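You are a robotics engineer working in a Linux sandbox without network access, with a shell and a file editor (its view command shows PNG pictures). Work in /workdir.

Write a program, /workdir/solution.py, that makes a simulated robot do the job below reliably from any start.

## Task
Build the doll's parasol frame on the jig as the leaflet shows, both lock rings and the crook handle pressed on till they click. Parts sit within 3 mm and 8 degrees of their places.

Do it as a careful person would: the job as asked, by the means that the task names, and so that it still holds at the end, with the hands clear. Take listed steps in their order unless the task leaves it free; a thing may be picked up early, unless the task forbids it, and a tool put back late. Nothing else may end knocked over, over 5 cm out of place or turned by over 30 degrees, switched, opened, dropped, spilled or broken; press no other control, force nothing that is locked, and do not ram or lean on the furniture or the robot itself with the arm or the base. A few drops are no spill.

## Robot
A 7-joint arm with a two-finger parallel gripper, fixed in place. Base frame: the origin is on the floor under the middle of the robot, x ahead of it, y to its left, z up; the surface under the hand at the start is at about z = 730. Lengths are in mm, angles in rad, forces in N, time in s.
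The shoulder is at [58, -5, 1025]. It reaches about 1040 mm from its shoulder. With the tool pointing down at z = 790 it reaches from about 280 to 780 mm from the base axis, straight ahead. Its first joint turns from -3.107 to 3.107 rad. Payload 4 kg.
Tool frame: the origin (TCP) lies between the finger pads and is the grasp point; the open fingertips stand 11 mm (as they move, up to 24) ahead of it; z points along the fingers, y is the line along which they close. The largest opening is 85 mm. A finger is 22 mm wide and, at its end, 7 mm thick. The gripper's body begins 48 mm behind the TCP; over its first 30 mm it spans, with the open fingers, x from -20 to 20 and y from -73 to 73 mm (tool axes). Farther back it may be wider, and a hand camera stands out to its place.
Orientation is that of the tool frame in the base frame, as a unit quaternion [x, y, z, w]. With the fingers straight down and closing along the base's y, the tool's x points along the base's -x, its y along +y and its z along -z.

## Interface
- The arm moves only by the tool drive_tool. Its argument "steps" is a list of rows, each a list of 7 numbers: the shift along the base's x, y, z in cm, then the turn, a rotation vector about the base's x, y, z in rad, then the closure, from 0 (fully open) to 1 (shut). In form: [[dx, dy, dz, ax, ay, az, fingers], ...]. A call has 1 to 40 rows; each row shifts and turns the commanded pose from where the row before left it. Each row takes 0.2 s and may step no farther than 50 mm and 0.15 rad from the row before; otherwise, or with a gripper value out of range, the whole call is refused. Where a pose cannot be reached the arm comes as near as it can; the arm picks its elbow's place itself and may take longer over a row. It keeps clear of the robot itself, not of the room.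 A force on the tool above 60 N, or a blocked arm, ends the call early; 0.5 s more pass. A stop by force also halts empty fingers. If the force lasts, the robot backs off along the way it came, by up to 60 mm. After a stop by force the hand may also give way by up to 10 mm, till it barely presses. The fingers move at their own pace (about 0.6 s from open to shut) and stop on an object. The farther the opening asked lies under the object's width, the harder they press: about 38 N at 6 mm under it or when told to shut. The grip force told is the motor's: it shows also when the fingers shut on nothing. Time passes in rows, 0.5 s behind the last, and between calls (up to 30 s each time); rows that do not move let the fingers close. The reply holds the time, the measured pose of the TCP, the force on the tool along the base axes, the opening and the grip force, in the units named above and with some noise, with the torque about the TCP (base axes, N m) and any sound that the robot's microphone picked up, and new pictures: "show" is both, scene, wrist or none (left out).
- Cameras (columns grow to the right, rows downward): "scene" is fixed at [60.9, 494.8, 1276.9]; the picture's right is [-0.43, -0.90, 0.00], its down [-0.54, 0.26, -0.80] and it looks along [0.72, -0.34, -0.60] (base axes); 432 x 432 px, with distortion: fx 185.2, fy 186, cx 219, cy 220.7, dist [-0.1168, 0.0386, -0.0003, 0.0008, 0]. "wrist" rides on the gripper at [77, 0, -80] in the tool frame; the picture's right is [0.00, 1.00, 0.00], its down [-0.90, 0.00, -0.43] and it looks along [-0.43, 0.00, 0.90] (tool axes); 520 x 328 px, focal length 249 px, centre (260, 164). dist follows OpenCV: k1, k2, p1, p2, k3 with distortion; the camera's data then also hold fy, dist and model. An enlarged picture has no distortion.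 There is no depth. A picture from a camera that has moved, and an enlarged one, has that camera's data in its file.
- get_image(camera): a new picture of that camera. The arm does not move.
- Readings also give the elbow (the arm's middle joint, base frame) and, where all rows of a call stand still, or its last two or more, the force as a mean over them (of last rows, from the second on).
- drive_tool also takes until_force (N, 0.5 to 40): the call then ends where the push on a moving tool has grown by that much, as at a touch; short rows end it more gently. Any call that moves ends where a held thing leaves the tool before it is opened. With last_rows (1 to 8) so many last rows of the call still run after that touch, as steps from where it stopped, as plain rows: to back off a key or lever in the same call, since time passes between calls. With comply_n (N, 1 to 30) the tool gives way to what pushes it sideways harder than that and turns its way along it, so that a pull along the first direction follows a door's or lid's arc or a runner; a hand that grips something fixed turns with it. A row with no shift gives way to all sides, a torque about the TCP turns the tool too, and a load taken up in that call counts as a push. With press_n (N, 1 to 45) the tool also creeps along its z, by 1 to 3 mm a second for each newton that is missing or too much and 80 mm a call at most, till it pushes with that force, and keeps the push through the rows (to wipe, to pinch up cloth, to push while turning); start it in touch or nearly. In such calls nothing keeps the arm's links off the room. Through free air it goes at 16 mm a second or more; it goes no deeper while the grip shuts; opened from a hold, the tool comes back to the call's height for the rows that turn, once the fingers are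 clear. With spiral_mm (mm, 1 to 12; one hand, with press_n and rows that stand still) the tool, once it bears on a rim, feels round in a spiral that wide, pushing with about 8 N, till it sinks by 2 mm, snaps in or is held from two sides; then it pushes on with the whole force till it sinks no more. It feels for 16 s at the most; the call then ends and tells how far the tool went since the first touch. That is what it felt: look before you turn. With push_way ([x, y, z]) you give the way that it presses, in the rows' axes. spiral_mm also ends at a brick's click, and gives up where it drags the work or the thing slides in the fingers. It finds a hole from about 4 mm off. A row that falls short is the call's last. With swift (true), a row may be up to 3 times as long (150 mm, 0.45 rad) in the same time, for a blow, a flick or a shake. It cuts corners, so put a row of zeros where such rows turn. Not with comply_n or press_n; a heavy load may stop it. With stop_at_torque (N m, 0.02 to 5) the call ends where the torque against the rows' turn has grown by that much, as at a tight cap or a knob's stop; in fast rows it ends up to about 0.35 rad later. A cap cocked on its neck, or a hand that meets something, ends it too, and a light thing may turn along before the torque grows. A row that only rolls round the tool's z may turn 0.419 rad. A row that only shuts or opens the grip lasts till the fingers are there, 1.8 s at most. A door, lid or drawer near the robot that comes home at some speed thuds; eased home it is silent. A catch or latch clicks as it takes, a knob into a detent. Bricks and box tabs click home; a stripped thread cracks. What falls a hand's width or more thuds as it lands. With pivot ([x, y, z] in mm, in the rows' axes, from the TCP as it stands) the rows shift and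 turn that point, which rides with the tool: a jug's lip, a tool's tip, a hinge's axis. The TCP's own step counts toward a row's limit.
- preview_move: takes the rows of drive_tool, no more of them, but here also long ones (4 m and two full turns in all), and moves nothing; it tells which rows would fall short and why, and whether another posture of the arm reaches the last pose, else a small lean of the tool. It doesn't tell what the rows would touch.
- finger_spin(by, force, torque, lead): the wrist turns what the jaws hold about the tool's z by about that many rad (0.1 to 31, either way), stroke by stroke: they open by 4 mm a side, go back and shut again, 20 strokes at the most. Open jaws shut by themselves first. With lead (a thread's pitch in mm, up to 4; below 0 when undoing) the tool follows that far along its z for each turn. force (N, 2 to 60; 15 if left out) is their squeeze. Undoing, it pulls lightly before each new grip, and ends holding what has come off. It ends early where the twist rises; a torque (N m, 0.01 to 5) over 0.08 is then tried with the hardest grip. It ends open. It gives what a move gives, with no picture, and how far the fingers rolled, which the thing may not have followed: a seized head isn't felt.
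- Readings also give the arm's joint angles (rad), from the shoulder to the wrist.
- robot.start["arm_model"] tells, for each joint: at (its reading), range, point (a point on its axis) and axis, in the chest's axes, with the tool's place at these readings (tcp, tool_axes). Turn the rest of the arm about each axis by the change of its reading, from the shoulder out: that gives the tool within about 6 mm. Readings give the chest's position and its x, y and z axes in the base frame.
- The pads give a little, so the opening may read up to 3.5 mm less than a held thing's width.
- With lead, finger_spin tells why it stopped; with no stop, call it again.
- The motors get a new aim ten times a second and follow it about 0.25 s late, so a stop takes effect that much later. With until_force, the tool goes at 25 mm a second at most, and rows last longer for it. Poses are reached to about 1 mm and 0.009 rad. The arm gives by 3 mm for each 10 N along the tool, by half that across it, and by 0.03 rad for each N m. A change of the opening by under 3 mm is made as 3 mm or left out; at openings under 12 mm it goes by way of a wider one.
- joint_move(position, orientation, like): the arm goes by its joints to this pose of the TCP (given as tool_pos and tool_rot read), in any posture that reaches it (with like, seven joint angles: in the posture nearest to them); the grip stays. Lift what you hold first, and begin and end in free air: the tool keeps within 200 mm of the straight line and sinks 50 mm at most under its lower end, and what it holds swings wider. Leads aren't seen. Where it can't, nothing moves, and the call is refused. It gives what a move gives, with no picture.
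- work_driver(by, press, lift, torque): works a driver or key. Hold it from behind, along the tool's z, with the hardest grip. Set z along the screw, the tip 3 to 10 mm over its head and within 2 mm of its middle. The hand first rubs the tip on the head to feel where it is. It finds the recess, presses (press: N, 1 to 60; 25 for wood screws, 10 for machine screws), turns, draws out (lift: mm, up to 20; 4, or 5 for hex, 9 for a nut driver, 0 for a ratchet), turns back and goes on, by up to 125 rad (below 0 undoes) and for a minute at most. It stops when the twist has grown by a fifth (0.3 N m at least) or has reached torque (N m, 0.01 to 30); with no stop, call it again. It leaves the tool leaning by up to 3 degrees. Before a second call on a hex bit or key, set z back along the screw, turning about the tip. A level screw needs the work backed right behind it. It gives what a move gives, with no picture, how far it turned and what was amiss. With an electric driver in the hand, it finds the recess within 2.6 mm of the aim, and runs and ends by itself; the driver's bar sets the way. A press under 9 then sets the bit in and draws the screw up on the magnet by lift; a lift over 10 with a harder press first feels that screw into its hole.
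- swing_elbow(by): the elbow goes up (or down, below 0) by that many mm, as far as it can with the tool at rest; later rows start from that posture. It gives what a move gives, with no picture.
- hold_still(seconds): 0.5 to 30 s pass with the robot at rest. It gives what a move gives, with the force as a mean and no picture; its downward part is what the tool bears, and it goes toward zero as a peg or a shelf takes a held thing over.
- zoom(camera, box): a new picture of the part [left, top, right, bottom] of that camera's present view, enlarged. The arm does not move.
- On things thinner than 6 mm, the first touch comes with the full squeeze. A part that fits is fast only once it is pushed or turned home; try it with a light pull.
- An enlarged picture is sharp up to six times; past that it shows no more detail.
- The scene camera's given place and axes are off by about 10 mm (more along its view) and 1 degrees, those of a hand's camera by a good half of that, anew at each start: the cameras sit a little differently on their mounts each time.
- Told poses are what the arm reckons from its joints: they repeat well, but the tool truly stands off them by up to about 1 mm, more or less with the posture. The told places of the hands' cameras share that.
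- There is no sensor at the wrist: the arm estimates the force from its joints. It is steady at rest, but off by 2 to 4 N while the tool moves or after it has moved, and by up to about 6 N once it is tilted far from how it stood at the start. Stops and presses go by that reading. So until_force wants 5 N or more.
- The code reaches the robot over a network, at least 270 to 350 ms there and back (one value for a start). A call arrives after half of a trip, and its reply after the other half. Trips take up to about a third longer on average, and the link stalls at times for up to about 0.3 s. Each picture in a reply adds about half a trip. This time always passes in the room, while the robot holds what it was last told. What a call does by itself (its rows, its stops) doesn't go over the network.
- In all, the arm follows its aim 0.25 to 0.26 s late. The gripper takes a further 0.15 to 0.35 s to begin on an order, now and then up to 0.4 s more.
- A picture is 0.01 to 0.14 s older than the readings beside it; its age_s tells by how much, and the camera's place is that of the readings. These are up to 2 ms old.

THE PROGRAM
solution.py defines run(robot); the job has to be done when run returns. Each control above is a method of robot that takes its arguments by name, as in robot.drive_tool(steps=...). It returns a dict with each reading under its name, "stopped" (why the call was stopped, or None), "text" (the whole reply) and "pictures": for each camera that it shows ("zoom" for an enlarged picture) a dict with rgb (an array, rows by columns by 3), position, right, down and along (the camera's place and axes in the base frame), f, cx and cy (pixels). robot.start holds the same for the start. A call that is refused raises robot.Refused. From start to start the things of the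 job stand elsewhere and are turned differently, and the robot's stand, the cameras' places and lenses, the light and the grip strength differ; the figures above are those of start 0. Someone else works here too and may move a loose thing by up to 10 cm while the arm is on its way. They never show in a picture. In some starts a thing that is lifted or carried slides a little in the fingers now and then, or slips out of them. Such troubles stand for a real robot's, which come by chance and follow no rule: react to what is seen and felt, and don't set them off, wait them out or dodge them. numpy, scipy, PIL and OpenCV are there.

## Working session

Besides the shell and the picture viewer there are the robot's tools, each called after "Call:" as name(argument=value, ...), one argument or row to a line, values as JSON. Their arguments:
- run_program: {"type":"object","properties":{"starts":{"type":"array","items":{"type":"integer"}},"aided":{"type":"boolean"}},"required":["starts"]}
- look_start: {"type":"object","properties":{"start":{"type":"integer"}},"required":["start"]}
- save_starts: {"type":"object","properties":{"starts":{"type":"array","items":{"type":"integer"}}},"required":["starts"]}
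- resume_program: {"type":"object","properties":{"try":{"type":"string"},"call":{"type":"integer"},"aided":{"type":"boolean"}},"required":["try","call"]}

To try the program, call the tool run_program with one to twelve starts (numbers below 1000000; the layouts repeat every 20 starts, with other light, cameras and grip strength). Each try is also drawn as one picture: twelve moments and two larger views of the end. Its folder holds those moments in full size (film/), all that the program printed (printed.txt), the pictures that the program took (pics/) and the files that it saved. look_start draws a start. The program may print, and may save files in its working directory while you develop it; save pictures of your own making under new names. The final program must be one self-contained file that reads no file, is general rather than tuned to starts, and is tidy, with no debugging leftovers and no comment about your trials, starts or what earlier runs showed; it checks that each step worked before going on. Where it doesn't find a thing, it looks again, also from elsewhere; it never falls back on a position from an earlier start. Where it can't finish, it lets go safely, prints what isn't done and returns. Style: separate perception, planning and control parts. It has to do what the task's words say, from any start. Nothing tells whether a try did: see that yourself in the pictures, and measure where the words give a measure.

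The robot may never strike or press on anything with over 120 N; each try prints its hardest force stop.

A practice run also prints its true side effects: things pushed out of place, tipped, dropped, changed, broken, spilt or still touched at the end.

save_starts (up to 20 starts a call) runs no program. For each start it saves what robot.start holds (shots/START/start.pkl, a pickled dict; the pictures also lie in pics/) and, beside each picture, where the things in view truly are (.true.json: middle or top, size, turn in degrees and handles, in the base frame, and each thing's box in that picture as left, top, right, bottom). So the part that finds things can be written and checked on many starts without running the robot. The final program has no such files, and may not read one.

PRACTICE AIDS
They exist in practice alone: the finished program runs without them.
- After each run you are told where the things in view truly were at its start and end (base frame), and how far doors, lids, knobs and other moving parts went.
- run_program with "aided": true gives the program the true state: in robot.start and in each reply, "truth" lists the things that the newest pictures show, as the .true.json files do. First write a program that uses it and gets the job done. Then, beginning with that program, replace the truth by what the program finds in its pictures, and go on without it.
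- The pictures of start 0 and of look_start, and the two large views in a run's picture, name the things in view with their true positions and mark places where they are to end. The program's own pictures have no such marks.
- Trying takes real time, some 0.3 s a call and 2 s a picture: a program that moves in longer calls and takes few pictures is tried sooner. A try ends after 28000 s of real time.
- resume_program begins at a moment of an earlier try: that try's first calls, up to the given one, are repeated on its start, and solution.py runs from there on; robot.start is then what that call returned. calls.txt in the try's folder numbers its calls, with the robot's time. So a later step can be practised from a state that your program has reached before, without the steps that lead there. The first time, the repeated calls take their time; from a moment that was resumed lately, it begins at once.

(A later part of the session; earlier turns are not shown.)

```bash
cd /workdir && cat src/30_finding.py
```

```text
# ======================================================================================
# Perception: finding things
# ======================================================================================

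LEVEL_STEP = 7.0
COLOUR_WEIGHT = 0.35
FIXTURE_SCORE = 0.45


class Chart:
    """A square of the table as the views show it, redrawn as from straight above in cells."""

    def __init__(self, views, middle, half, cell):
        self.views, self.cell = views, cell
        steps = np.arange(-int(half / cell), int(half / cell)) * cell
        self.places = np.stack(np.meshgrid(steps, steps), -1) + middle[:2]
        self.masks = [view.uncovered() for view in views]
        self.slopes = functools.cache(self._slopes)

    def mapping(self, view, height, finer=1):
        """The homography from the cells at this height, each split so many times, to the view's pixels."""
        size = self.cell / finer
        x, y = self.places[0, 0] - (self.cell - size) / 2
        return view.matrix @ inverse(view.camera)[:3] @ [[size, 0, x], [0, size, y], [0, 0, TABLE_Z + height], [0, 0, 1]]

    def warped(self, view, image, height, finer=1):
        size = finer * len(self.places)
        return cv2.warpPerspective(image, self.mapping(view, height, finer), (size, size),
                                   flags=cv2.INTER_LINEAR | cv2.WARP_INVERSE_MAP)

    def blurred(self, view, image, share):
        """The view's image, blurred over this share of a cell."""
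        scale = view.focal / (view.eye[2] - TABLE_Z)
        return cv2.GaussianBlur(image, (0, 0), max(share * self.cell * scale, 0.3))

    def mean(self, masked_images, heights, quorum):
        """For the cells at each height, the mean of the views' images; it fades where under a quorum shows them."""
        total = 0
        for view, (image, mask) in zip(self.views, masked_images):
            both = self.blurred(view, np.dstack([image * mask, mask]), 0.35)
            total = total + np.array([self.warped(view, both, height) for height in heights])
        return total[..., 0] / np.maximum(total[..., 1], quorum)

    def colours(self, colour, height):
        return self.mean([(view.likeness(colour), mask) for view, mask in zip(self.views, self.masks)], [height], 0.5)[0]

    def _slopes(self, level):
        """For eight directions, how well an edge across that direction shows in each cell at this level."""
        total = 0
        for view, mask in zip(self.views, self.masks):
            tone = self.warped(view, self.blurred(view, view.tone, 0.3), level * LEVEL_STEP, 2)
            shown = cv2.erode(self.warped(view, mask, level * LEVEL_STEP), np.ones((5, 5)))
            dx, dy = cv2.Scharr(tone, -1, 1, 0) / 32, cv2.Scharr(tone, -1, 0, 1) / 32
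            xx, yy, xy = (dx * dx).sum(2), (dy * dy).sum(2), (dx * dy).sum(2)
            strength, angle = (xx + yy) / (xx + yy + 0.25 ** 2), 0.5 * np.arctan2(2 * xy, xx - yy)
            maps = np.array([cv2.resize(strength * np.cos(angle - k * np.pi / 8) ** 8, shown.shape, interpolation=cv2.INTER_AREA)
                             for k in range(8)], np.float32)
            total = total + (maps - maps.mean(0)) * shown / len(self.views)
        return total

    def footprint(self, points, grown=0.0):
        """The cells that the convex outline of these points covers."""
        mask = np.zeros(self.places.shape[:2], np.uint8)
        outline = cv2.convexHull(np.round(16 * (points[:, :2] - self.places[0, 0]) / self.cell).astype(np.int32))
        cv2.fillConvexPoly(mask, outline, 1, shift=4)
        if grown:
            cv2.polylines(mask, [outline], True, 1, 2 * round(grown / self.cell), shift=4)
        return mask

    def find_fixture(self, fixture):
        """The score and the pose with which the fixture's patch best covers its colour, with table top around it."""
        colours = self.colours(fixture.colour, fixture.level) - self.colours(TABLE_TOP, fixture.level)
        stencil, matches = Chart([], np.zeros(2), norm(fixture.patch).max() + 40, self.cell), []
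        for yaw in np.arange(0, 2 * np.pi / fixture.turns, 2.5 * DEG):
            patch, whole = apply(turn_z(yaw), fixture.patch), apply(turn_z(yaw), fixture.shape.corners)
            inside = stencil.footprint(patch)
            around = stencil.footprint(patch, 20) & ~inside & ~stencil.footprint(whole)
            score = cv2.filter2D(colours, -1, inside / inside.sum() - around / around.sum(), borderType=cv2.BORDER_CONSTANT)
            matches.append((score.max() / 2, level_pose([*self.places.reshape(-1, 2)[score.argmax()], TABLE_Z], yaw)))
        return max(matches, key=lambda match: match[0])

    def table(self):
        """The cells of the table top, with all that stands on it."""
        bare = cv2.morphologyEx((self.colours(TABLE_TOP, 0) > 0.6).astype(np.uint8), cv2.MORPH_OPEN, np.ones((3, 3)))
        _, labels, stats, _ = cv2.connectedComponentsWithStats(bare)
        large = np.flatnonzero(stats[1:, cv2.CC_STAT_AREA] * self.cell ** 2 > 100 ** 2) + 1
        return cv2.erode(self.footprint(self.places[np.isin(labels, large)]) if len(large) else bare, np.ones((3, 3)))

    def read(self, values, points):
        """Values that are given for the cells, at these points."""
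        return map_coordinates(values, ((points[:, :2] - self.places[0, 0]) / self.cell).T[::-1], order=1)

    def inland(self, points):
        """How far these points are from the table's edge."""
        return self.read(self._edge_distances, points) * self.cell

    def _edge_distances(self):
        return cv2.distanceTransform(self.table, cv2.DIST_L2, 5)

    def table_in(self, view):
        """The view's pixels that look onto the table."""
        return cv2.warpPerspective(self.table.astype(np.float32), self.mapping(view, 0), tuple(view.size))

    def spots(self, kind, clues):
        """The likeliest places of a part, with their scores, by the clues in each view."""
        heights = np.arange(4, 100 if isinstance(kind, Rod) else STICK_TOP + 20, LEVEL_STEP)
        size = min(kind.radius / 2, 12) / self.cell
        blobs = np.array([(cv2.GaussianBlur(layer, (0, 0), size) - cv2.GaussianBlur(layer, (0, 0), 3 * size)) * (1 - height / 700)
                          for layer, height in zip(self.mean(clues, heights, 1.8), heights)])
        spots = []
        while len(spots) < 8 and blobs.max() > 0.015:
            level, row, column = np.unravel_index(blobs.argmax(), blobs.shape)
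            place = np.r_[self.places[row, column], TABLE_Z + heights[level]]
            spots.append((blobs.max(), place))
            for layer, height in zip(blobs, heights):
                for view in self.views:
                    along = place + (view.eye - place) * (height - heights[level]) / (view.eye[2] - place[2])
                    cell = np.round((along[:2] - self.places[0, 0]) / self.cell).astype(int)
                    cv2.circle(layer, tuple(cell.tolist()), round((kind.radius + 15) / self.cell), 0, -1)
        return spots

    def scan(self, shape, pose, yaws, count):
        """For each yaw, the score and pose of the best match of a shape that lies as in the pose, anywhere."""
        points, angles = edges_from_above(shape, pose, count)
        levels = np.round((points[:, 2] - TABLE_Z) / LEVEL_STEP).astype(int)
        reach = int(norm(points[:, :2]).max() / self.cell) + 2
        size = len(self.places) - 2 * reach
        matches = []
        for yaw in yaws:
            cells = np.round(apply(turn_z(yaw), points)[:, :2] / self.cell).astype(int) + reach
            ways = np.round((angles + yaw) * 8 / np.pi).astype(int) % 8
            total = np.zeros((size, size), np.float32)
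            for (x, y), way, level in zip(cells, ways, levels):
                total += self.slopes(level)[way, y:y + size, x:x + size]
            y, x = np.unravel_index(total.argmax(), total.shape)
            matches.append((total[y, x] / len(points), shift(*self.places[y + reach, x + reach]) @ turn_z(yaw) @ pose))
        return matches


def edges_from_above(shape, pose, count):
    """So many points on the edges that show from above, and the bearings of the edges' normals."""
    eye = apply(inverse(pose), pose[:3, 3] + 1e4 * UP)
    edges = shape.outline(eye)
    along = np.diff(apply(pose, edges), axis=1)[:, 0]
    ends = np.cumsum(norm(along[:, :2]) * (np.abs(along[:, 2]) < 2 * norm(along[:, :2])))
    marks = (np.arange(6 * count) + 0.5) * ends[-1] / (6 * count)
    which = np.searchsorted(ends, marks)
    points = edges[which, 1] - ((ends[which] - marks) / norm(along[which, :2]))[:, None] * np.diff(edges[which], axis=1)[:, 0]
    keep = np.flatnonzero(~shape.hides(points, eye, -0.02))
    keep = keep[np.linspace(0, len(keep) - 1, count).astype(int)]
    return apply(pose, points[keep]), bearing(along[which[keep]].T) + np.pi / 2


def clues_in(view, kind, known, within=1):
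    """How much each pixel hints at a missing part, and the mask of the pixels that can tell: those of known things
    with its colour can't. Its brass, or any odd colour, counts only off all known things. Thin seams don't count,
    nor do patches that are too broad for a rod."""
    oddness = np.maximum(1 - sum(map(view.likeness, (TABLE_TOP, WOOD, BLUE))), 0)
    slight = sum(view.likeness(colour) for colour, _, _ in kind.paint[1:]) + 0.15 * oddness
    hints = np.minimum(view.likeness(kind.colour) + slight * view.uncovered(known), 1.15)
    if isinstance(kind, Rod):
        window = 2 * round(18 * view.focal / (view.eye[2] - TABLE_Z)) + 1
        hints = np.maximum(hints - cv2.medianBlur(np.uint8(200 * hints), window) / np.float32(200), 0)
    alike = [body for body in known if not isinstance(body, Part) or any(paint[0] == kind.colour for paint in body.kind.paint)]
    return cv2.morphologyEx(hints, cv2.MORPH_OPEN, np.ones((2, 2))), view.uncovered(alike) * within


def colour_match(kind, pose, views, others=()):
    """How well the views show the part's colours where it would be, from 0 to 1; hidden points count as a half."""
    match = 0.0
    for colour, points, weight in kind.paint:
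        points, values = apply(pose, points), [0.5]
        for view in views:
            pixels = view.project(points)
            shown = view.frames(pixels)
            if others:
                shown[shown] = ~view.hidden(points[shown], others)
            values += list(view.likeness(colour)[tuple(np.round(pixels[shown]).astype(int).T[::-1])])
        match += weight * np.mean(values)
    return match


def judge(part, views, others, reach):
    """Fits the part to the views, and tells how well its edges and its colours agree with them."""
    others = [other for other in others if other is not part]
    fit(views, [part], others, reach * views[0].scale_at(part.middle))
    return part.score + COLOUR_WEIGHT * colour_match(part.kind, part.pose, views, others)


def find_bar(kind, views, clues, place):
    """The two ends of the straight line near the place along which the views best show the rod's colours."""
    chart, rise = Chart(views, place, kind.tip + 15, 2.0), 2.5
    heights = np.arange(max(place[2] - TABLE_Z - 60, 1), place[2] - TABLE_Z + 60, rise)
    volume = chart.mean(clues, heights, 1.8)
    origin, scale = np.r_[chart.places[0, 0], TABLE_Z + heights[0]], np.array([chart.cell, chart.cell, rise])
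    points = origin + scale * np.argwhere(volume >= 0.7 * volume.max())[:, ::-1]
    random, length = np.random.default_rng(0), 2 * kind.radius
    first, second = points[random.integers(len(points), size=(2, 6000))]
    ends = first[:, None] + unit(second - first)[:, None] * length * ([[0], [1]] - random.random((len(first), 1, 1)))
    for scatter in (3, 2, 1.2, 0.6, 0):
        middles, along = ends.mean(1, keepdims=True), unit(np.diff(ends, axis=1))
        samples = middles + along * length * np.linspace(-0.5, 0.5, 40)[:, None]
        scores = map_coordinates(volume, ((samples - origin) / scale).T[::-1], order=1).mean(0)
        scores *= (norm(along[:, 0]) > 0.5) * np.exp(-(np.maximum(norm(middles[:, 0] - place) - length / 2, 0) / 30) ** 2)
        best = samples[np.argsort(-scores)[:30]][:, [0, -1]]
        ends = np.repeat(best, 30, 0) + scatter * random.normal(size=(900, 2, 3))
    return best[0]


def poses_on_bar(kind, ends):
    """The ways in which a rod may lie between two ends: either way round, and rolled by any angle."""
    rolls = np.arange(0, 360 if kind.flip_height is None else 180, 22.5) * DEG
    return [(0.0, level_pose(ends.mean(0), bearing(along)) @ turn_y(-np.arcsin(along[2])) @ turn_x(roll) @ shift(-kind.middle[0]))
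            for along in (unit(ends[1] - ends[0]), unit(ends[0] - ends[1])) for roll in rolls]


def poses_near(kind, views, place):
    """Poses, with their scores, in which the part's edges match the views: on the table or at about the place's height."""
    cell = 1.0 + kind.radius / 60
    chart = Chart(views, place, 1.7 * kind.radius + 24, cell)
    yaws = np.arange(0, 2 * np.pi, min(15 * DEG, 2 * cell / kind.radius) if kind.turns == 1 else 15 * DEG)
    matches = []
    for lie in kind.lies:
        support = place[2] - TABLE_Z - apply(lie, kind.middle)[2]
        for level in {max(round(support / LEVEL_STEP) + step, 0) for step in (-2, 0, 2)} | ({0} if support < 30 else set()):
            matches += chart.scan(kind.shape, raised(lie, TABLE_Z + level * LEVEL_STEP), yaws, 70)
    return sorted(matches, key=lambda match: -match[0])[:300]


def burial(part, others):
    """How deep most of the part would lie inside other things."""
    points = apply(part.pose, part.kind.paint[0][1])
    return -np.median(np.min([other.shape.clearance(apply(inverse(other.pose), points), 0) for other in others], 0))


def best_trial(kind, poses, views, others):
    """The part fitted from the best of these poses, and how well it agrees with the views."""
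    slack = slack_for(kind, (3, 2, 2, 0.25, 0.03, 0.03) if isinstance(kind, Rod) else (4, 4, 4, 0.12, 0.12, 0.12))
    results = []
    for pose in poses:
        trial = Part(kind.shape, pose, slack, kind=kind)
        worth = judge(trial, views, others, 2.5)
        sunk = max(TABLE_Z - apply(trial.pose, kind.shape.corners)[:, 2].min(), 0)
        trial.pose = raised(trial.pose, sunk)
        results.append((trial, worth - 0.02 * sunk ** 2 - 0.1 * burial(trial, others)))
    return max(results, key=lambda result: result[1] + 0.01 * result[0].evidence)


def mistakable(kind):
    """Sets of moves, in the part's frame, to poses that may be mistaken for the true one."""
    def about_middle(vector):
        return shift(*kind.middle) @ turn(vector) @ shift(*-kind.middle)

    if isinstance(kind, Rod):
        slides = [shift(x) for x in np.arange(-24, 25, 4)]
        rolls = [turn_x(roll * DEG) for roll in range(0, 360 if kind.flip_height is None else 180, 30)]
        return slides + [about_middle(np.pi * UP) @ slide for slide in slides], rolls, slides[5:8]
    tilts = [about_middle(angle * DEG * axis) for angle in (-14, 14) for axis in np.eye(3)[:2 + (kind.turns > 0)]]
    flips = [about_middle([np.pi, 0, 0])] * (kind.flip_height is None)
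    return [np.eye(4), *flips, *tilts], [np.eye(4), *tilts]


def polish(part, views, others):
    """The part in the pose near its present one that agrees best with the views; None if they don't show it."""
    for moves in mistakable(part.kind):
        part, worth = best_trial(part.kind, [part.pose @ move for move in moves], views, others)
    return part if worth > part.kind.agreement else None


def locate(kind, views, place, others):
    """The part as the close views show it near this place, lying in any way; None if they don't show it."""
    if isinstance(kind, Rod):
        clues = [clues_in(view, kind, [other for other in others if isinstance(other, Part)]) for view in views]
        matches = poses_on_bar(kind, find_bar(kind, views, clues, place))
    else:
        matches = poses_near(kind, views, place)
    poses = []
    for _, pose in sorted(matches, key=lambda match: -match[0] - COLOUR_WEIGHT * colour_match(kind, match[1], views)):
        if len(poses) < 10 and all(isinstance(kind, Rod) or apart(kind, pose, other) > 5 for other in poses):
            poses.append(pose)
    part, worth = best_trial(kind, poses, views, others)
    return part if worth > 0.7 * kind.agreement else None


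def follow_up(part, view, others):
    """Fits a part that may have slid a little on what it lies on. Tells whether the view shows it."""
    slack = sliding_slack(part, part.pose[2, :3], 2, 0.07)
    slides = (0, 5, -5, 10, -10) if isinstance(part.kind, Rod) else (0,)
    trials = [Part(part.shape, part.pose @ shift(slide), slack, kind=part.kind) for slide in slides]
    worths = [judge(trial, [view], [other for other in others if other is not part], 3) for trial in trials]
    best = np.argmax(worths - 0.004 * np.abs(slides))
    part.pose = trials[best].pose
    return worths[best] > part.kind.agreement


def follow_in_hand(part, view, others, width):
    """The pose to which a held part has slid or turned between the pads; its known pose unless another shows clearly better."""
    scale, across = view.scale_at(view.tool[:3, 3]), part.pose[1, :3]
    spin = slack_for(part.kind, (0, 0, 0, 0, 0, 0 if isinstance(part.kind, Rod) else 0.1))
    part.slack = sliding_slack(part, across, 0.5, 0, 0.3) + spin
    loose, pads = sliding_slack(part, across, 4, 0.15) + spin, shift(z=fingertip(width) - 4)

    def slid(moves):
        return [shift(x, 0, z) @ pads @ turn_y(angle) @ inverse(pads) @ part.pose for x, z, angle in moves]

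    near = slid([(0, 0, 0), (4, 0, 0), (-4, 0, 0), (0, 5, 0), (0, -4, 0)]), loose
    if part.kind is STRETCHER:  # The camera looks at its thin side, where only a slide along it shows well.
        near = [part.pose @ shift(x) for x in (0, 4, -4, 8, -8)], part.slack + (1.5, 0, 0, 0, 0, 0)
    far = slid(itertools.product((-8, 0, 8), (0, 5, 10), (-0.35, -0.17, 0, 0.17, 0.35))), loose
    firm, moved = (Body(part.shape, part.pose, part.slack, in_hand=True) for _ in range(2))
    for poses, slack in (near, far):
        if moved.score < 0.45:
            moved.slack = slack
            best_fit([view], moved, poses, others, 2.5 * scale)
    fit([view], [firm], others, 0.8 * scale)
    return moved.pose if moved.score > firm.score + 0.035 + 0.012 * min(apart(part.kind, moved.pose, part.pose), 12) else part.pose


def slack_for(kind, slack):
    """Round parts show no turn about their axis."""
    return np.array(slack, float) * [1, 1, 1, 1, 1, kind.turns > 0]


def sliding_slack(part, normal, slide, spin, firm=0.5):
    """The slack of a part that can slide on a plane and turn on it; the plane's normal is in the part's frame."""
    return slack_for(part.kind, np.r_[slide + (firm - slide) * normal ** 2, min(0.012, 0.4 / part.kind.radius) + spin * np.abs(normal)])


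def apart(kind, first, second):
    """How far a part's points must move to get from one pose to the other, or to a twin of it."""
    sizes = np.ptp(kind.shape.corners, axis=0) / 2
    marks = kind.middle + np.vstack([np.diag(sizes), -np.diag(sizes)])
    if not kind.turns:
        marks = kind.middle + kind.radius * np.array([UP, -UP])
    return min(norm(apply(first, marks) - apply(second @ twin, marks)).max() for twin in kind.twins)
```

```bash
cd /workdir && cat src/40_motion.py
```

```text
# ======================================================================================
# Planning: the arm's postures and its routes
# ======================================================================================

SHOULDER = np.array([60.0, 0.0, 1024.6])
UPPER_ARM, FOREARM, HAND_LENGTH = 420.7, 314.4, 309.5
JOINT_LOW = np.array([-3.05, -0.4, -3.05, 0.035, -3.05, -2.04, -3.05])
JOINT_HIGH = np.array([3.05, 2.2, 3.05, 2.53, 3.05, 2.04, 3.05])
LINKS = ((0, 0, 0), (0, -11.8, UPPER_ARM), (0, 0, 0), (0, 12.8, FOREARM), (0, 0, 0), (0, 0, HAND_LENGTH), (0, 0, 0))
ROW_SHIFT, LOADED_ROW_SHIFT, ROW_TURN = 44.0, 25.0, 0.135
SAFE_INLAND, LOW_CARRY = 50.0, TABLE_Z + 140
CRUISING = TABLE_Z + np.array([90, 130, 180, 240, 290, 340])
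UNUSABLE = 1e3


def joint_turns(index, angles):
    """The rotations of one joint for a batch of angles, and its axis."""
    c, s, zero, one = np.cos(angles), np.sin(angles), np.zeros_like(angles), np.ones_like(angles)
    if index % 2:
        return np.stack([c, zero, s, zero, one, zero, -s, zero, c], 1).reshape(-1, 3, 3), np.array([0, 1.0, 0])
    sign = 1.0 if index == 0 else -1.0
    return np.stack([c, -sign * s, zero, sign * s, c, zero, zero, zero, one], 1).reshape(-1, 3, 3), sign * UP


def forward(joints):
    """For a batch of postures: the tool's poses, the Jacobians (m, rad) and the elbows."""
    axes, place = np.tile(np.eye(3), (len(joints), 1, 1)), np.tile(SHOULDER, (len(joints), 1))
    hinges, places = [], []
    for index, link in enumerate(LINKS):
        turns, axis = joint_turns(index, joints[:, index])
        hinges.append(axes @ axis)
        places.append(place)
        axes = axes @ turns
        place = place + axes @ np.array(link, float)
    hinges, places = np.stack(hinges, 1), np.stack(places, 1)
    poses = np.tile(np.eye(4), (len(joints), 1, 1))
    poses[:, :3, :3], poses[:, :3, 3] = axes * [-1, -1, 1], place
    jacobians = np.concatenate([np.cross(hinges, place[:, None] - places) / 1000, hinges], 2).transpose(0, 2, 1)
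    return poses, jacobians, places[:, 3]


def wrist_of(pose):
    return pose[:3, 3] - HAND_LENGTH * pose[:3, 2]


def postures(pose):
    """Postures, elbow up, that put the tool near this pose."""
    reach = wrist_of(pose) - SHOULDER
    distance = norm(reach)
    if not 250 < distance < UPPER_ARM + FOREARM - 3:
        return np.zeros((0, 7))
    out = reach / distance
    along = (distance ** 2 + UPPER_ARM ** 2 - FOREARM ** 2) / (2 * distance)
    up = unit(UP - out * out[2])
    swivels = np.linspace(-0.9, 0.9, 13)[:, None]
    elbows = along * out + np.sqrt(UPPER_ARM ** 2 - along ** 2) * (np.cos(swivels) * up + np.sin(swivels) * np.cross(out, up))
    forwards = np.where(elbows[:, :2] @ out[:2] > -40, 1, -1)
    q1 = np.arctan2(elbows[:, 1] * forwards, elbows[:, 0] * forwards)
    q2 = np.arccos(elbows[:, 2] / UPPER_ARM) * forwards
    axes = joint_turns(0, q1)[0] @ joint_turns(1, q2)[0]
    forearm = np.einsum("nij,ni->nj", axes, unit(reach - elbows))
    q3, q4 = np.arctan2(-forearm[:, 1], forearm[:, 0]), np.arccos(forearm[:, 2])
    axes = axes @ joint_turns(2, q3)[0] @ joint_turns(3, q4)[0]
    rest = axes.transpose(0, 2, 1) @ (pose[:3, :3] * [-1, -1, 1])
    q5, q6 = -np.arctan2(rest[:, 1, 2], rest[:, 0, 2]), np.arccos(np.clip(rest[:, 2, 2], -1, 1))
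    q7 = -np.arctan2(rest[:, 2, 1], -rest[:, 2, 0])
    plain = np.c_[q1, q2, q3, q4, q5, q6, q7]
    return np.vstack([plain, np.c_[plain[:, :4], wrap(q5 + np.pi), -q6, wrap(q7 + np.pi)]])


def elbow_offset(poses, elbows):
    """How far each elbow has swung out of the upright plane through the shoulder and the wrist."""
    out = unit((poses[:, :3, 3] - HAND_LENGTH * poses[:, :3, 2] - SHOULDER)[:, :2])
    return np.abs(out[:, 0] * (elbows - SHOULDER)[:, 1] - out[:, 1] * (elbows - SHOULDER)[:, 0])


def strain(joints, poses, jacobians, elbows):
    """How near each posture is to a joint's end, to a singularity, to the robot's body or to the bench."""
    room = np.minimum(joints - JOINT_LOW, JOINT_HIGH - joints)
    ease = np.sqrt(np.maximum(np.linalg.eigvalsh(jacobians @ jacobians.transpose(0, 2, 1))[:, 0], 1e-9))
    cost = 2 * np.sum(np.maximum(1 - room / 0.35, 0) ** 2, 1) + (0.06 / ease) ** 2
    cost += np.maximum(1 - (elbows[:, 2] - SHOULDER[2]) / 200, 0) ** 2 + (elbow_offset(poses, elbows) / 260) ** 4
    return cost + UNUSABLE * ((room.min(1) < 0.06) | (ease < 0.018) | (elbows[:, 2] < SHOULDER[2] + 30))


def track(joints, path):
    """Follows a path of poses from a batch of postures as the arm would: last postures, worst strains."""
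    joints, worst = joints.copy(), np.zeros(len(joints))
    for pose in path:
        for _ in range(6):
            poses, jacobians, elbows = forward(joints)
            turns = Rotation.from_matrix(pose[:3, :3] @ poses[:, :3, :3].transpose(0, 2, 1)).as_rotvec()
            errors = np.c_[(pose[:3, 3] - poses[:, :3, 3]) / 1000, turns]
            if np.all((norm(errors) < 0.004) | (worst >= UNUSABLE)):
                break
            damped = jacobians @ jacobians.transpose(0, 2, 1) + 1e-4 * np.eye(6)
            steps = np.einsum("nij,ni->nj", jacobians, np.linalg.solve(damped, errors[..., None])[..., 0])
            joints += steps * np.minimum(1, 0.3 / np.maximum(np.abs(steps).max(1, keepdims=True), 1e-9))
        worst = np.maximum(worst, strain(joints, poses, jacobians, elbows) + UNUSABLE * (norm(errors) > 0.006))
        if worst.min() >= UNUSABLE:
            break
    return joints, worst


def side_and_slant(pose):
    """Splits a tool's orientation into its camera's bearing and a slant away from straight down."""
    upright = swing(pose[:3, 2], -UP) @ pose
    return yaw_of(upright), rotation_vector(inverse(upright) @ pose)


def blend(start, end, long_way, bow):
    """Gives the poses at any parts of the way between two tool poses. The tool turns about the vertical the short
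    or the long way round, and its path bows out to the left by that much."""
    (side0, slant0), (side1, slant1) = side_and_slant(start), side_and_slant(end)
    sweep, chord = wrap(side1 - side0), end[:3, 3] - start[:3, 3]
    sweep -= long_way * 2 * np.pi * np.sign(sweep)
    aside = bow * unit(np.array([-chord[1], chord[0], 0]))
    return lambda parts: [shift(*(start[:3, 3] + part * chord + 4 * part * (1 - part) * aside))
                          @ turn(np.pi * heading((side0 + part * sweep) / 2)) @ turn(slant0 + part * (slant1 - slant0))
                          for part in parts]


def stretch(start, end, row_shift=ROW_SHIFT, long_way=False, bow=0.0, eased=True):
    """The poses of the rows from one pose to another, starting and ending gently."""
    poses_at = blend(start, end, long_way, bow)
    probe = poses_at((0, 0.02, 0.5, 0.52, 0.98, 1))
    full = max(50 * np.max([np.divide(gap(a, b), (row_shift, ROW_TURN)) for a, b in zip(probe[::2], probe[1::2])]), 0.01)
    count = int(np.ceil(full + 1.5 * eased))
    speeds = np.minimum(1, (np.minimum(np.arange(count), np.arange(count)[::-1]) + 1) / 2.5) if eased else np.ones(count)
    while speeds.max() * full > speeds.sum():
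        speeds = np.insert(speeds, len(speeds) // 2, speeds.max())
    return poses_at(np.cumsum(speeds) / speeds.sum())


def along(path, step):
    """Poses, so far apart at most, along a path of straight pieces on which the tool doesn't turn."""
    poses = [path[0]]
    for start, end in zip(path, path[1:]):
        chord = end[:3, 3] - start[:3, 3]
        poses += [shift(*(part * chord)) @ start for part in np.linspace(0, 1, int(np.ceil(norm(chord) / step)) + 1)[1:]]
    return poses


def surface_points(shape, spacing=4.0):
    """Points along a shape's edges and round sides."""
    edges = np.concatenate([shape.outline(eye) for eye in np.diag([1e4, 1e4, 1e4])[:1 + bool(len(shape.barrels))]])
    points = [np.linspace(a, b, int(norm(b - a) / spacing) + 2) for a, b in edges]
    points = np.vstack([*points, shape.corners])
    return points[np.unique(np.round(points / (0.6 * spacing)), axis=0, return_index=True)[1]]


@functools.cache
def skin(shape):
    return surface_points(shape)


class Obstacles:
    """The table and the things on it, as the hand and its load must keep clear of them."""

    def __init__(self, bodies):
        self.bodies = list(bodies)
        self.skins = [apply(body.pose, skin(body.shape)) for body in self.bodies]
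        self.points = np.vstack([np.zeros((0, 3)), *self.skins])
        self.boxes = np.reshape([(points.min(0), points.max(0)) for points in self.skins], (-1, 2, 3))

    def room(self, shape, pose, limit=20.0):
        """How far a shape at this pose stays from everything, up to the limit."""
        corners = apply(pose, shape.corners)
        low, high = corners.min(0) - limit, corners.max(0) + limit
        room = min(limit, corners[:, 2].min() - TABLE_Z)
        close = np.flatnonzero(np.all((self.boxes[:, 0] < high) & (self.boxes[:, 1] > low), 1))
        if len(close):
            near = between(np.vstack([self.skins[k] for k in close]), low, high)
            room = shape.clearance(apply(inverse(pose), near), limit).min(initial=room)
        for k in close:
            near, body = between(corners, self.boxes[k, 0] - limit, self.boxes[k, 1] + limit), self.bodies[k]
            if len(near):
                room = body.shape.clearance(apply(inverse(body.pose), near), limit).min(initial=room)
        return room

    def room_on(self, path, carried, limit=20.0, give_up=-np.inf):
        """The least room along a path of tool poses for the bodies that ride with the tool."""
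        least = limit
        for pose, body in itertools.product([*path[::8], *path[4::8], *path[2::4], *path[1::2]], carried):
            least = min(least, self.room(body.shape, pose @ body.pose, least))
            if least < give_up:
                break
        return least


def hand_bodies(opening):
    """The pads and the rest of the hand."""
    return [Body(shape(round(opening)), np.eye(4), in_hand=True) for shape in (pads_shape, bulk_shape)]


def work_strain(work):
    """The least strain with which any posture gets through these tool poses."""
    starts = postures(work[0])
    return track(starts, along(work, 60))[1].min() if len(starts) else UNUSABLE


def lifted(pose, height, upright):
    """The pose raised to this height, set upright if wanted, and drawn in or out where the arm needs that."""
    if height <= pose[2, 3] and not upright:
        return pose
    farthest = np.clip(norm(wrist_of(pose) - SHOULDER), 700, 720)
    pose = raised(pose, max(height - pose[2, 3], 0))
    if upright:
        pose = shift(*pose[:3, 3]) @ tool_axes(side_and_slant(pose)[0])
    reach = wrist_of(pose) - SHOULDER
    flat = np.clip(norm(reach[:2]), 230, np.sqrt(max(farthest ** 2 - reach[2] ** 2, 230 ** 2)))
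    return shift(*(unit(reach[:2]) * flat - reach[:2])) @ pose


@dataclass
class Route:
    """Rows to drive, then (if the posture has to change) a move by the joints, then more rows."""
    first: list
    swap: tuple = None
    last: list = field(default_factory=list)


def plain_ways(start, goal):
    """The poses to pass between the start and the goal on ways that go up, across and down, from low to high."""
    lowest = max(start[2, 3], goal[2, 3])
    heights = [lowest] + [height for height in CRUISING if height > lowest + 15]
    return [(start, goal)] + [(lifted(start, height, upright), lifted(goal, height, upright))
                              for upright, height in itertools.product((False, True), heights)]


def low_ways(start, goal):
    """Ways on which a load has no long way to fall: they come at the goal from aside if need be, and only there go up."""
    direct = [way for way in plain_ways(start, goal) if way[1][2, 3] < LOW_CARRY]
    sides = [shift(*(length * heading(angle))) for length in (60, 120) for angle in np.arange(0, 360, 45) * DEG]
    sides.sort(key=lambda side: norm((side @ goal - start)[:2, 3]))
    if direct:
        return direct + [(above, side @ over) for above, over in direct[1:3] for side in sides]
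    return [(lifted(start, height, False), raised(side @ goal, height - goal[2, 3]), raised(side @ goal, 10))
            for height in CRUISING[:2] if height > start[2, 3] - 15 for side in sides]


def scattered_ways(start, goal):
    """Ways by poses that are scattered round those of the plain ways."""
    random = np.random.default_rng(0)

    def beside(pose, height, scatter):
        aside = shift(*random.normal(0, scatter, 2)) @ pose @ turn_z(random.normal(0, scatter / 200))
        return lifted(aside, height, random.random() < 0.5)

    heights = sorted({round(over[2, 3]) for _, over in plain_ways(start, goal)[1:]})
    return [(beside(start, height, scatter), beside(goal, height, 70)) for scatter in (0, 0, 0, 60, 60) for height in heights]


def is_direct(sweep):
    """Whether the tool keeps as near to the straight line as a move by the joints must."""
    places = sweep[:, :3, 3]
    line = np.linspace(places[0], places[-1], 30)
    return norm(places[:, None] - line).min(1).max() < 185 and places[:, 2].min() > line[:, 2].min() - 45


class RoutePlanner:
    """Finds a free route to the first of the poses `work` that ends in a posture fit for them all."""

    def __init__(self, start, joints, work, obstacles, carried, chart):
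        self.start, self.goal, self.work, self.joints = start, work[0], along(work, 60), np.array([joints], float)
        self.obstacles, self.carried, self.chart = obstacles, carried, chart
        self.load = next((body for body in carried if isinstance(body, Part)), None)
        self.easiest = work_strain(work)
        self.bearable = max(12.0, track(self.joints, [start])[1][0] + 2)

    def best(self, may_swap):
        ends = self.start, self.goal
        for candidates in ((low_ways(*ends) if self.load else []) + plain_ways(*ends), scattered_ways(*ends)):
            ways = [(above, overs) for above, *overs in candidates
                    if self.free(self.start, above) and all(map(self.free, overs, [*overs[1:], self.goal]))]
            fallback = None
            for route, good in self.by_rows(ways):
                if good:
                    return route
                fallback = fallback or route
            route = next(self.by_joints(ways), fallback) if may_swap else fallback
            if route:
                return route
        return None

    def free(self, first, second, *manner):
        ends = [pose for pose in (first, second) if pose is self.start or pose is self.goal]
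        needed = np.clip(0.7 * self.obstacles.room_on(ends, self.carried), 0.5, 12)
        return self.obstacles.room_on(stretch(first, second, 14, *manner, eased=False), self.carried, needed + 1, needed) >= needed

    def rows(self, first, second, *manner):
        return stretch(first, second, LOADED_ROW_SHIFT if self.load else ROW_SHIFT, *manner) if max(gap(first, second)) > 1e-4 else []

    def last_rows(self, overs):
        return [pose for leg in itertools.pairwise([*overs, self.goal]) for pose in self.rows(*leg)]

    def over_table(self, path):
        """Whether the load stays well away from the table's edge, as far as the path's ends allow."""
        if not self.load:
            return True
        middles = np.array([apply(pose @ self.load.pose, self.load.kind.middle) for pose in [self.start, *path]])
        depths = self.chart.inland(middles)
        return np.all(depths > np.minimum(min(depths[0], depths[-1]) - 15, SAFE_INLAND + (middles[:, 2] - TABLE_Z) / 2))

    def by_rows(self, ways):
        """Routes that keep the posture, and whether each ends in a good one. A low load is carried round things."""
        for (above, overs), bow, long_way in itertools.product(ways, (0, 50, -50, 100, -100, 160, -160), (False, True)):
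            if (bow and not (self.load and above[2, 3] < LOW_CARRY)) or not self.free(above, overs[0], long_way, bow):
                continue
            path = self.rows(self.start, above) + self.rows(above, overs[0], long_way, bow) + self.last_rows(overs)
            if self.over_table(path):
                arrived, on_way = track(self.joints, path)
                at_work = track(arrived, self.work)[1][0] if on_way[0] < self.bearable else UNUSABLE
                if at_work < max(self.easiest + 1.2, 6):
                    yield Route(path), at_work < self.easiest + 1.2

    def by_joints(self, ways):
        """Routes that change the posture in free air."""
        for above, (over, *later) in sorted(ways, key=lambda way: way[0][2, 3]):
            first, last, options = self.rows(self.start, above), self.last_rows([over, *later]), postures(over)
            risen, rising = track(self.joints, first)
            if rising[0] < self.bearable and len(options):
                options = track(options, [over])[0]
                costs = track(options, [over, *last, *self.work])[1] + 0.15 * np.abs(options - risen).max(1)
                sweeps = ((best, forward(np.linspace(risen[0], options[best], 40))[0]) for best in np.argsort(costs))
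                for best, sweep in itertools.islice(filter(lambda option: is_direct(option[1]), sweeps), 3):
                    if costs[best] < UNUSABLE and self.obstacles.room_on(sweep, self.carried, 41, 40) >= 40:
                        yield Route(first, (over, options[best]), last)


def way_out(pose, obstacles, carried):
    """The lowest pose straight above this one at which the hand and its load are clear of all things."""
    for height in range(0, 260, 10):
        if obstacles.room_on([raised(pose, height)], carried, 4) >= 3:
            return raised(pose, height)
    return raised(pose, 40)
```

```bash
cd /workdir && cat src/45_handling.py src/50_arm.py
```

```text
# ======================================================================================
# Planning: grips, the ways to and from the parts' places, and viewpoints
# ======================================================================================

HOVER, LIFT_OFF = 38.0, 3.0
STEEPEST = 62 * DEG
PAD_ROOM, BULK_ROOM = 0.6, 3.0


@dataclass
class Way:
    """How the hand takes or leaves a part that has this pose: its path down, the posture that it needs,
    and the shifts by which it gets the part out."""
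    grip: Grip
    pose: np.ndarray
    path: list
    joints: np.ndarray
    cost: float
    exit: tuple = ()


def easiest_posture(tool, joints):
    """What it costs to hold the tool at this pose, coming from these joints, and the posture for it."""
    options = postures(tool) if tool[2, 2] < -np.cos(STEEPEST) else []
    if not len(options):
        return UNUSABLE, joints
    costs = strain(options, *forward(options)) + 0.2 * np.abs(options - joints).max(1)
    return costs.min(), options[costs.argmin()]


def crowding(obstacles, path, opening):
    """What it costs to pass this near to the things around."""
    pads, bulk = hand_bodies(opening)
    poses = along(path, 6)[::-1]
    if obstacles.room_on(poses, [pads], 2, PAD_ROOM) < PAD_ROOM:
        return UNUSABLE
    room = obstacles.room_on(poses, [bulk], 14, BULK_ROOM)
    return UNUSABLE if room < BULK_ROOM else ((14 - room) / 8) ** 2


def cheapest(ways, extra_cost):
    """The best usable way; extra_cost is slow, and is asked only about ways that may still win."""
    best = None
    for way in sorted(ways, key=lambda way: way.cost):
        if way.cost >= (UNUSABLE if best is None else best.cost - 0.3):
            break
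        way.cost += extra_cost(way)
        if way.cost < (UNUSABLE if best is None else best.cost):
            best = way
    return best


def approach(tool):
    """The path down to a grip, along the pads' faces."""
    across = tool[:3, 1]
    return [shift(*(HOVER * unit(UP - across * across[2]))) @ tool, tool]


def ways_at(poses, grip, joints, path_to):
    for pose in poses:
        tool = pose @ grip.pose
        cost, posture = easiest_posture(tool, joints)
        if cost < UNUSABLE:
            yield Way(grip, pose, path_to(tool), posture, cost + 6 * tool[2, 1] ** 2)


def way_to_leave(poses, height, grip, others, joints):
    """The best way to lower a part, held with this grip, from that height into one of the poses."""
    def extra_cost(way):
        opened = crowding(others, approach(way.path[1]), grip.opening)
        if opened >= UNUSABLE or work_strain(way.path) >= UNUSABLE:
            return UNUSABLE
        return max(opened, crowding(others, way.path, grip.width))

    return cheapest(ways_at(poses, grip, joints, lambda tool: [raised(tool, height), tool]), extra_cost)


def shifted(pose, shifts):
    return [pose] + [shift(*step) @ pose for step in shifts]


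def snag(part, obstacles, shifts):
    """How much deeper than at first a part gets into other things as it goes by these shifts."""
    itself = [Body(part.shape, np.eye(4))]
    start = raised(part.pose, LIFT_OFF)
    return max(obstacles.room_on([start], itself, 0) - obstacles.room_on(along(shifted(start, shifts), 4), itself, 0), 0)


def exits(part, obstacles):
    """The ways out for a part, with their costs: straight up or, if something lies over it, after a slide."""
    ways = [(snag(part, obstacles, [80 * UP]), 0, (HOVER * UP,))]
    if ways[0][0] > 0.7:
        slides = [length * heading(angle) for length in (8, 18, 32, 50) for angle in np.arange(0, 360, 30) * DEG]
        slides += [side * length * part.pose[:3, 0] for length in (15, 35, 60) for side in (1, -1) if side * part.pose[2, 0] > -0.1]
        ways += [(snag(part, obstacles, [slide, slide + 80 * UP]), 1 + norm(slide) / 25,
                  (LIFT_OFF * UP, LIFT_OFF * UP + slide, HOVER * UP + slide)) for slide in slides]
    return sorted(((3 * depth + cost, shifts) for depth, cost, shifts in ways), key=lambda way: way[0])[:6]


class Pickup:
    """The ways to take a part from among the other things, worked out as they are needed."""

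    def __init__(self, part, others, joints, play=12.0):
        self.part, self.itself, self.others, self.joints = part, Obstacles([part]), Obstacles(others), joints
        grips = [replace(grip, play=min(grip.play, play)) for grip in part.kind.grips_at(part.pose)]
        self.grips = sorted(grips, key=lambda grip: grip.cost)
        self.exits = exits(part, self.others)
        self.way_with = functools.cache(self._way_with)

    def _way_with(self, grip):
        def extra_cost(way):
            path = approach(raised(way.path[1], grip.sink))
            opened = crowding(self.others, path, grip.opening)
            if opened >= UNUSABLE or crowding(self.itself, way.path, grip.opening) >= UNUSABLE:
                return UNUSABLE
            for cost, way.exit in self.exits:
                shut = crowding(self.others, shifted(path[1], way.exit)[::-1], grip.width)
                if shut < UNUSABLE and cost < self.exits[0][0] + 3:
                    return max(opened, shut) + cost - self.exits[0][0] + UNUSABLE * (work_strain(way.path) >= UNUSABLE)
            return UNUSABLE

        kind, pose = self.part.kind, self.part.pose
        level = pose if kind.turns else pose @ turn_z(bearing(pose[2]))
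        poses = [pose] if isinstance(kind, Rod) else [level @ twin for twin in kind.twins]
        return cheapest(ways_at(poses, grip, self.joints, approach), extra_cost)

    def way_to(self, poses, height, suits=None):
        """The way to take the part, with a grip that suits, so that it can be lowered into one of the poses."""
        best, least, misses = None, UNUSABLE, 0
        levels = np.unique(np.round([pose[2] for pose in poses], 3).reshape(-1, 4), axis=0)
        for grip in filter(suits, self.grips):
            if grip.cost > least - 0.7 or misses > 40:
                break
            slants, pads = levels @ grip.pose[:, 2], apply(grip.pose, pads_shape(round(grip.opening)).corners)
            lowest = (pads @ levels[:, :3].T + levels[:, 3]).min(0)
            if not np.any((slants < -np.cos(STEEPEST)) & (lowest > TABLE_Z + PAD_ROOM)):
                continue
            take = self.way_with(grip)
            leave = take and way_to_leave(poses, height, grip, self.others, take.joints)
            misses += take is not None and leave is None and len(poses) > 2
            if leave and grip.cost + take.cost + leave.cost < least:
                best, least = take, grip.cost + take.cost + leave.cost
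        return best


def roomier(part, obstacles, chart):
    """The level shifts, with their costs, by which a part can slide to where taller things leave it more room."""
    points = apply(part.pose, skin(part.shape))
    tall = KDTree(obstacles.points[obstacles.points[:, 2] > points[:, 2].min() + 3, :2])

    def cramp(step):
        middle = part.middle + step
        return (np.sqrt(np.mean(np.maximum(40 - tall.query((points + step)[:, :2])[0], 0) ** 2)) / 2 + norm(step) / 40
                + max(90 - chart.inland(middle[None])[0], 0) / 8 + max(abs(norm((middle - SHOULDER)[:2]) - 490) - 150, 0) / 12)

    steps = [length * heading(angle) for length in (14, 28, 45, 70) for angle in np.arange(0, 360, 15) * DEG]
    return list(itertools.islice(((cramp(step), step) for step in sorted(steps, key=cramp) if snag(part, obstacles, [step]) < 0.7), 8))


def plan_drag(part, others, joints, chart):
    """How the shut fingertips, pressed on a part, can drag it to where it has more room. The way's pose is where it ends."""
    obstacles, itself, points = Obstacles(others), Obstacles([part]), apply(part.pose, skin(part.shape))
    tops = [point for point, near in zip(points, KDTree(points[:, :2]).query_ball_point(points[:, :2], 12))
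            if point[2] > points[near, 2].max() - 0.5]
    steps, ways = roomier(part, obstacles, chart), []
    for top, side, lean, aside in itertools.product(tops[::len(tops) // 8 + 1], np.arange(0, 360, 30) * DEG, (0, 25), (0, 4, -4)):
        tool = shift(*top) @ tool_axes(side, lean * DEG) @ shift(-10 * np.sign(lean), aside, -fingertip(0))
        cost, posture = easiest_posture(tool, joints)
        if cost < UNUSABLE and crowding(obstacles, [raised(tool, -1)], 0) + crowding(itself, [raised(tool, 3)], 0) < UNUSABLE:
            cost += lean / 12 + abs(aside) / 4 + norm((top - part.middle)[:2]) / 30
            ways += [Way(None, shift(*step) @ part.pose, [raised(tool, HOVER), tool, shift(*step) @ tool], posture, cost + cramp)
                     for cramp, step in steps]

    def extra_cost(way):
        return crowding(obstacles, [*way.path, raised(way.path[-1], HOVER)], 0) + UNUSABLE * (work_strain(way.path) >= UNUSABLE)

    return cheapest(ways, extra_cost)


def free_places(chart, things, radius, half_length=0.0):
    """Sets of level poses, one for each yaw, that leave room on the bare table round a stretch of their x axes.
    They are well within reach and away from the table's edges; the first set is the best."""
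    bare, places = chart.table.copy(), chart.places.reshape(-1, 2)
    for body in things:
        bare &= ~chart.footprint(apply(body.pose, body.shape.corners))
    rooms = cv2.distanceTransform(bare, cv2.DIST_L2, 5) * chart.cell
    places = places[(rooms.ravel() > radius) & (norm(places - SHOULDER[:2]) < 720)]
    remote = np.maximum(norm(places - SHOULDER[:2]) - 520, 0) + 3 * np.maximum(100 - chart.inland(places), 0)
    sets = [[], [], []]
    for yaw in np.arange(0, 360, 30) * DEG:
        room = np.min([chart.read(rooms, places + x * heading(yaw)[:2]) for x in np.linspace(-half_length, half_length, 7)], 0)
        cost = remote + 3 * np.maximum(radius + 40 - room, 0) + UNUSABLE * (room < radius)
        for poses in sets:
            if cost.min(initial=UNUSABLE) < UNUSABLE:
                poses.append(level_pose([*places[cost.argmin()], TABLE_Z], yaw))
                cost[norm(places - poses[-1][:2, 3]) < 70] = UNUSABLE
    return list(filter(None, sets))


def overhangs(rod, slabs, things):
    """Poses in which a rod lies across a slab's edge with its plain end jutting out, rolled just so far that it
    falls upright when let go. Fingers that hold that end by the rod's top and bottom have room beside the slab."""
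    poses, obstacles = [], Obstacles(things)
    bed = Shape().box((-8, rod.tip + 4), (-8, 8), (2, 25))
    for fixture, body in slabs:
        for start, end in zip(fixture.patch, np.roll(fixture.patch, -1, 0)):
            for point in np.linspace(start, end, int(norm(end - start) / 10))[2:-2]:
                place = body.pose @ level_pose(point + fixture.level * UP, bearing(end - start) - np.pi / 2) @ shift(25 - rod.tip)
                if 300 < norm(apply(place, rod.middle)[:2] - SHOULDER[:2]) < 660 and obstacles.room(bed, place, 2) > 1:
                    poses += [place @ shift(rod.middle[0]) @ rod.resting(turn_x(roll * DEG)) for roll in (40, -40)]
    return poses


def resting_places(kind, chart, fixtures, things):
    """Sets of poses in which a part may be set down for a new grip, the more useful ones first.
    Each comes with a test of the grips that suit it, if not all do."""
    free = free_places(chart, things, 35, kind.radius) if isinstance(kind, Rod) else free_places(chart, things, kind.radius + 25)

    def on_table(attitudes, height=0.0):
        """A part that lies is easiest to set upright when its top points at the robot."""
        for places in free:
            poses = [raised(place, height) @ kind.resting(attitude) for place in places for attitude in attitudes]
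            facing = [pose for pose in poses if pose[:2, 2] @ unit((SHOULDER - pose[:3, 3])[:2]) > 0.8]
            yield from ((some, None) for some in (facing, poses) if some)

    if isinstance(kind, Rod):
        obstacles = Obstacles([thing for thing in things if isinstance(thing, Part)])
        lanes = [fixtures[RACK].pose @ place for held, place in RACK.holds if held is kind]
        lanes = [lane for lane in lanes if obstacles.room(kind.shape, lane, 5) > 4]
        for lane in sorted(lanes, key=lambda lane: norm(lane[:2, 3] - SHOULDER[:2]))[:3]:
            yield [lane], lambda grip: grip.settled is None
        yield from on_table([np.eye(4)], 2.0)
        slabs = [(fixture, fixtures[fixture]) for fixture in (BOARD, RACK)]
        yield overhangs(kind, slabs, things), lambda grip: grip.pose[0, 3] > kind.tip - 25
        yield from on_table([turn_x(roll * DEG) for roll in (90, -90, 135, -135)], 3.0)
    elif kind is CROOK:
        for height in (0.0, 6.0):
            yield from on_table([turn_x(np.pi / 2), turn_x(-np.pi / 2)], height)
        yield from on_table([turn_x(roll * DEG) @ turn_z(spin * DEG) for roll in (90, -90) for spin in (50, -50)], 4.0)
    else:
        safe_tilt = 0.6 * np.arctan2(kind.shape.corners[:, 0].max(), kind.middle[2])
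        for tilt, height in ((0, 0.0), (0, 6.0), (safe_tilt, 5.0), (np.pi / 2, 0.0)):
            yield from on_table([turn_y(-tilt), turn_x(tilt)][:1 + (kind.turns > 0 and tilt > 0)], height)


def viewpoint(point, distance, side, elevation):
    """The tool's pose that shows the point from that side, a little above the fingers."""
    eye = point + distance * (heading(side) * np.cos(elevation) + UP * np.sin(elevation))
    axes = tool_axes(side, 76 * DEG - elevation)
    return shift(*(eye - apply(axes, NOMINAL_MOUNT[:3, 3]))) @ axes


def plan_view(point, distance, elevation, obstacles, joints, carried, side=None, avoid=()):
    """A free viewpoint that the arm gets to easily: near the given side, and away from the sides to avoid."""
    ways = []
    for azimuth, slant, farther in itertools.product(np.arange(0, 360, 15) * DEG, (0, 15, -15), (1, 1.25, 1.6)):
        tool = viewpoint(point, farther * distance, azimuth, elevation + slant * DEG)
        cost = abs(slant) / 15 + 12 * (farther - 1) + sum(6 * max(0, 1 - abs(wrap(azimuth - other)) / 1.5) for other in avoid)
        ways.append(Way(None, tool, [tool], joints, cost + (0 if side is None else 4 * wrap(azimuth - side) ** 2)))

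    def extra_cost(way):
        cost, eye = easiest_posture(way.pose, joints)[0], apply(way.pose, NOMINAL_MOUNT[:3, 3])
        if cost >= UNUSABLE or obstacles.room_on(way.path, carried, 21, 20) < 20:
            return UNUSABLE
        sight = point + np.linspace(0.2, 1, 25)[:, None] * (eye - point)
        return cost + 1.5 * any(body.shape.clearance(apply(inverse(body.pose), sight), 15).min() < 12 for body in obstacles.bodies)

    best = cheapest(ways, extra_cost)
    return best and best.pose


# ======================================================================================
# Control: the arm, its gripper and its camera
# ======================================================================================

class Setback(Exception):
    """A step did not go as planned; it may be tried again."""


class Impasse(Exception):
    """The job can't go on."""


class Arm:
    """Keeps the latest readings, the commanded pose (aim), and whether a push fit has been heard to click home."""

    def __init__(self, robot):
        self.robot = robot
        self.lens = Lens()
        self.asked_opening, self.gripping = MAX_OPENING, False
        self.clicked = False
        self._note(robot.start)
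        self.aim = self.pose
        self.lens.note(self.pose, robot.start["pictures"]["wrist"])

    def _note(self, reply):
        self.reply = reply
        self.pose = shift(*reply["tool_pos"])
        self.pose[:3, :3] = Rotation.from_quat(reply["tool_rot"]).as_matrix()
        self.joints = np.array(reply["joint angles"], float)
        self.opening = float(reply["width"])
        self.heard = re.findall(r"\w+", " ".join(re.findall(r"^heard:(.*)", reply.get("text", ""), re.MULTILINE)))
        for sound in self.heard:
            self.clicked = sound in ("snap", "click") or (self.clicked and sound != "pop")
        self.slipped = "left the tool" in (reply.get("stopped") or "")

    def _call(self, control, **arguments):
        try:
            self._note(control(**arguments))
        except self.robot.Refused as refusal:
            raise Setback(f"the robot refused a move: {refusal}") from None

    def drive(self, path, **options):
        """Drives a row to each pose of the path. Returns why it stopped short, if it did."""
        closure = float(1 - self.asked_opening / MAX_OPENING)
        for first in range(0, len(path), 40):
            rows, last = [], self.aim
            for pose in path[first:first + 40]:
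                turning = rotation_vector(pose[:3, :3] @ last[:3, :3].T)
                rows.append([*map(float, (pose[:3, 3] - last[:3, 3]) / 10), *map(float, turning), closure])
                last = pose
            self._call(self.robot.drive_tool, steps=rows, **options)
            if self.reply["stopped"] or "out of reach" in self.reply["text"]:
                self.aim = self.pose
                return self.reply["stopped"] or "out of reach"
            self.aim = last
        return None

    def move(self, goal, row_shift=ROW_SHIFT):
        """Goes straight to a pose through free air."""
        stopped = self.drive(stretch(self.aim, goal, row_shift))
        if stopped:
            raise Setback(f"the arm stopped on its way: {stopped}")

    def follow(self, route):
        """Goes along a route. Tells whether it got through; it doesn't if the robot refuses the change of posture."""
        stopped = self.drive(route.first)
        if route.swap and not stopped:
            pose, like = route.swap
            quaternion = Rotation.from_matrix(pose[:3, :3]).as_quat()
            try:
                self._note(self.robot.joint_move(position=pose[:3, 3].tolist(), orientation=quaternion.tolist(), like=like.tolist()))
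            except self.robot.Refused:
                return False
            stopped = self.reply["stopped"]
            self.aim = self.pose if stopped else pose
            stopped = stopped or self.drive(route.last)
        if stopped:
            raise Setback(f"the arm stopped on its way: {stopped}")
        return True

    def centre_elbow(self, allowed):
        """Swings the elbow up if it stands farther out to a side than allowed."""
        if elbow_offset(*forward(self.joints[None])[::2])[0] > allowed:
            self._call(self.robot.swing_elbow, by=300)

    def ask_opening(self, opening):
        """Has the fingers go to this opening during the next rows."""
        self.asked_opening, self.gripping = min(opening, MAX_OPENING), False

    def set_opening(self, opening):
        self.ask_opening(opening)
        self.drive([self.aim])

    def squeeze(self, width):
        """Grips a thing of this width with full force, yet so that the fingers won't shut far should it slip out."""
        self.set_opening(max(width - 9, 0))
        self.gripping = True

    def picture(self, points=None, margin=6.0):
        """A picture from the hand's camera, enlarged to show these points with a margin (mm) round them."""
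        box = None if points is None else self._box(np.atleast_2d(points), margin)
        reply = self.robot.get_image(camera="wrist") if box is None else self.robot.zoom(camera="wrist", box=box)
        picture = reply["pictures"]["wrist" if box is None else "zoom"]
        self.lens.note(self.pose, picture)
        view = View(picture, self.lens, self.opening)
        drift = twist_between(self.aim, view.tool)
        if norm(drift[:3]) < 3:
            self.aim = nudged(self.aim, 0.5 * drift)
        return view

    def _box(self, points, margin):
        whole = self.robot.start["pictures"]["wrist"]
        size = np.array(whole["rgb"].shape[1::-1], float)
        local = apply(inverse(self.aim @ self.lens.told @ self.lens.pose), points)
        depth = np.maximum(local[:, 2:], 30)
        pixels = [whole["cx"], whole["cy"]] + whole["f"] * local[:, :2] / depth
        low = np.clip((pixels - margin * whole["f"] / depth).min(0), 0, size)
        high = np.clip((pixels + margin * whole["f"] / depth).max(0), 0, size)
        share = max(((high - low) / size).max() / 1.1, 1 / 6.6)
        if share > 0.85:
            return None
        corner = np.clip((low + high - share * size) / 2, 0, (1 - share) * size)
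        return [int(value) for value in (*corner, *(corner + share * size))]
```

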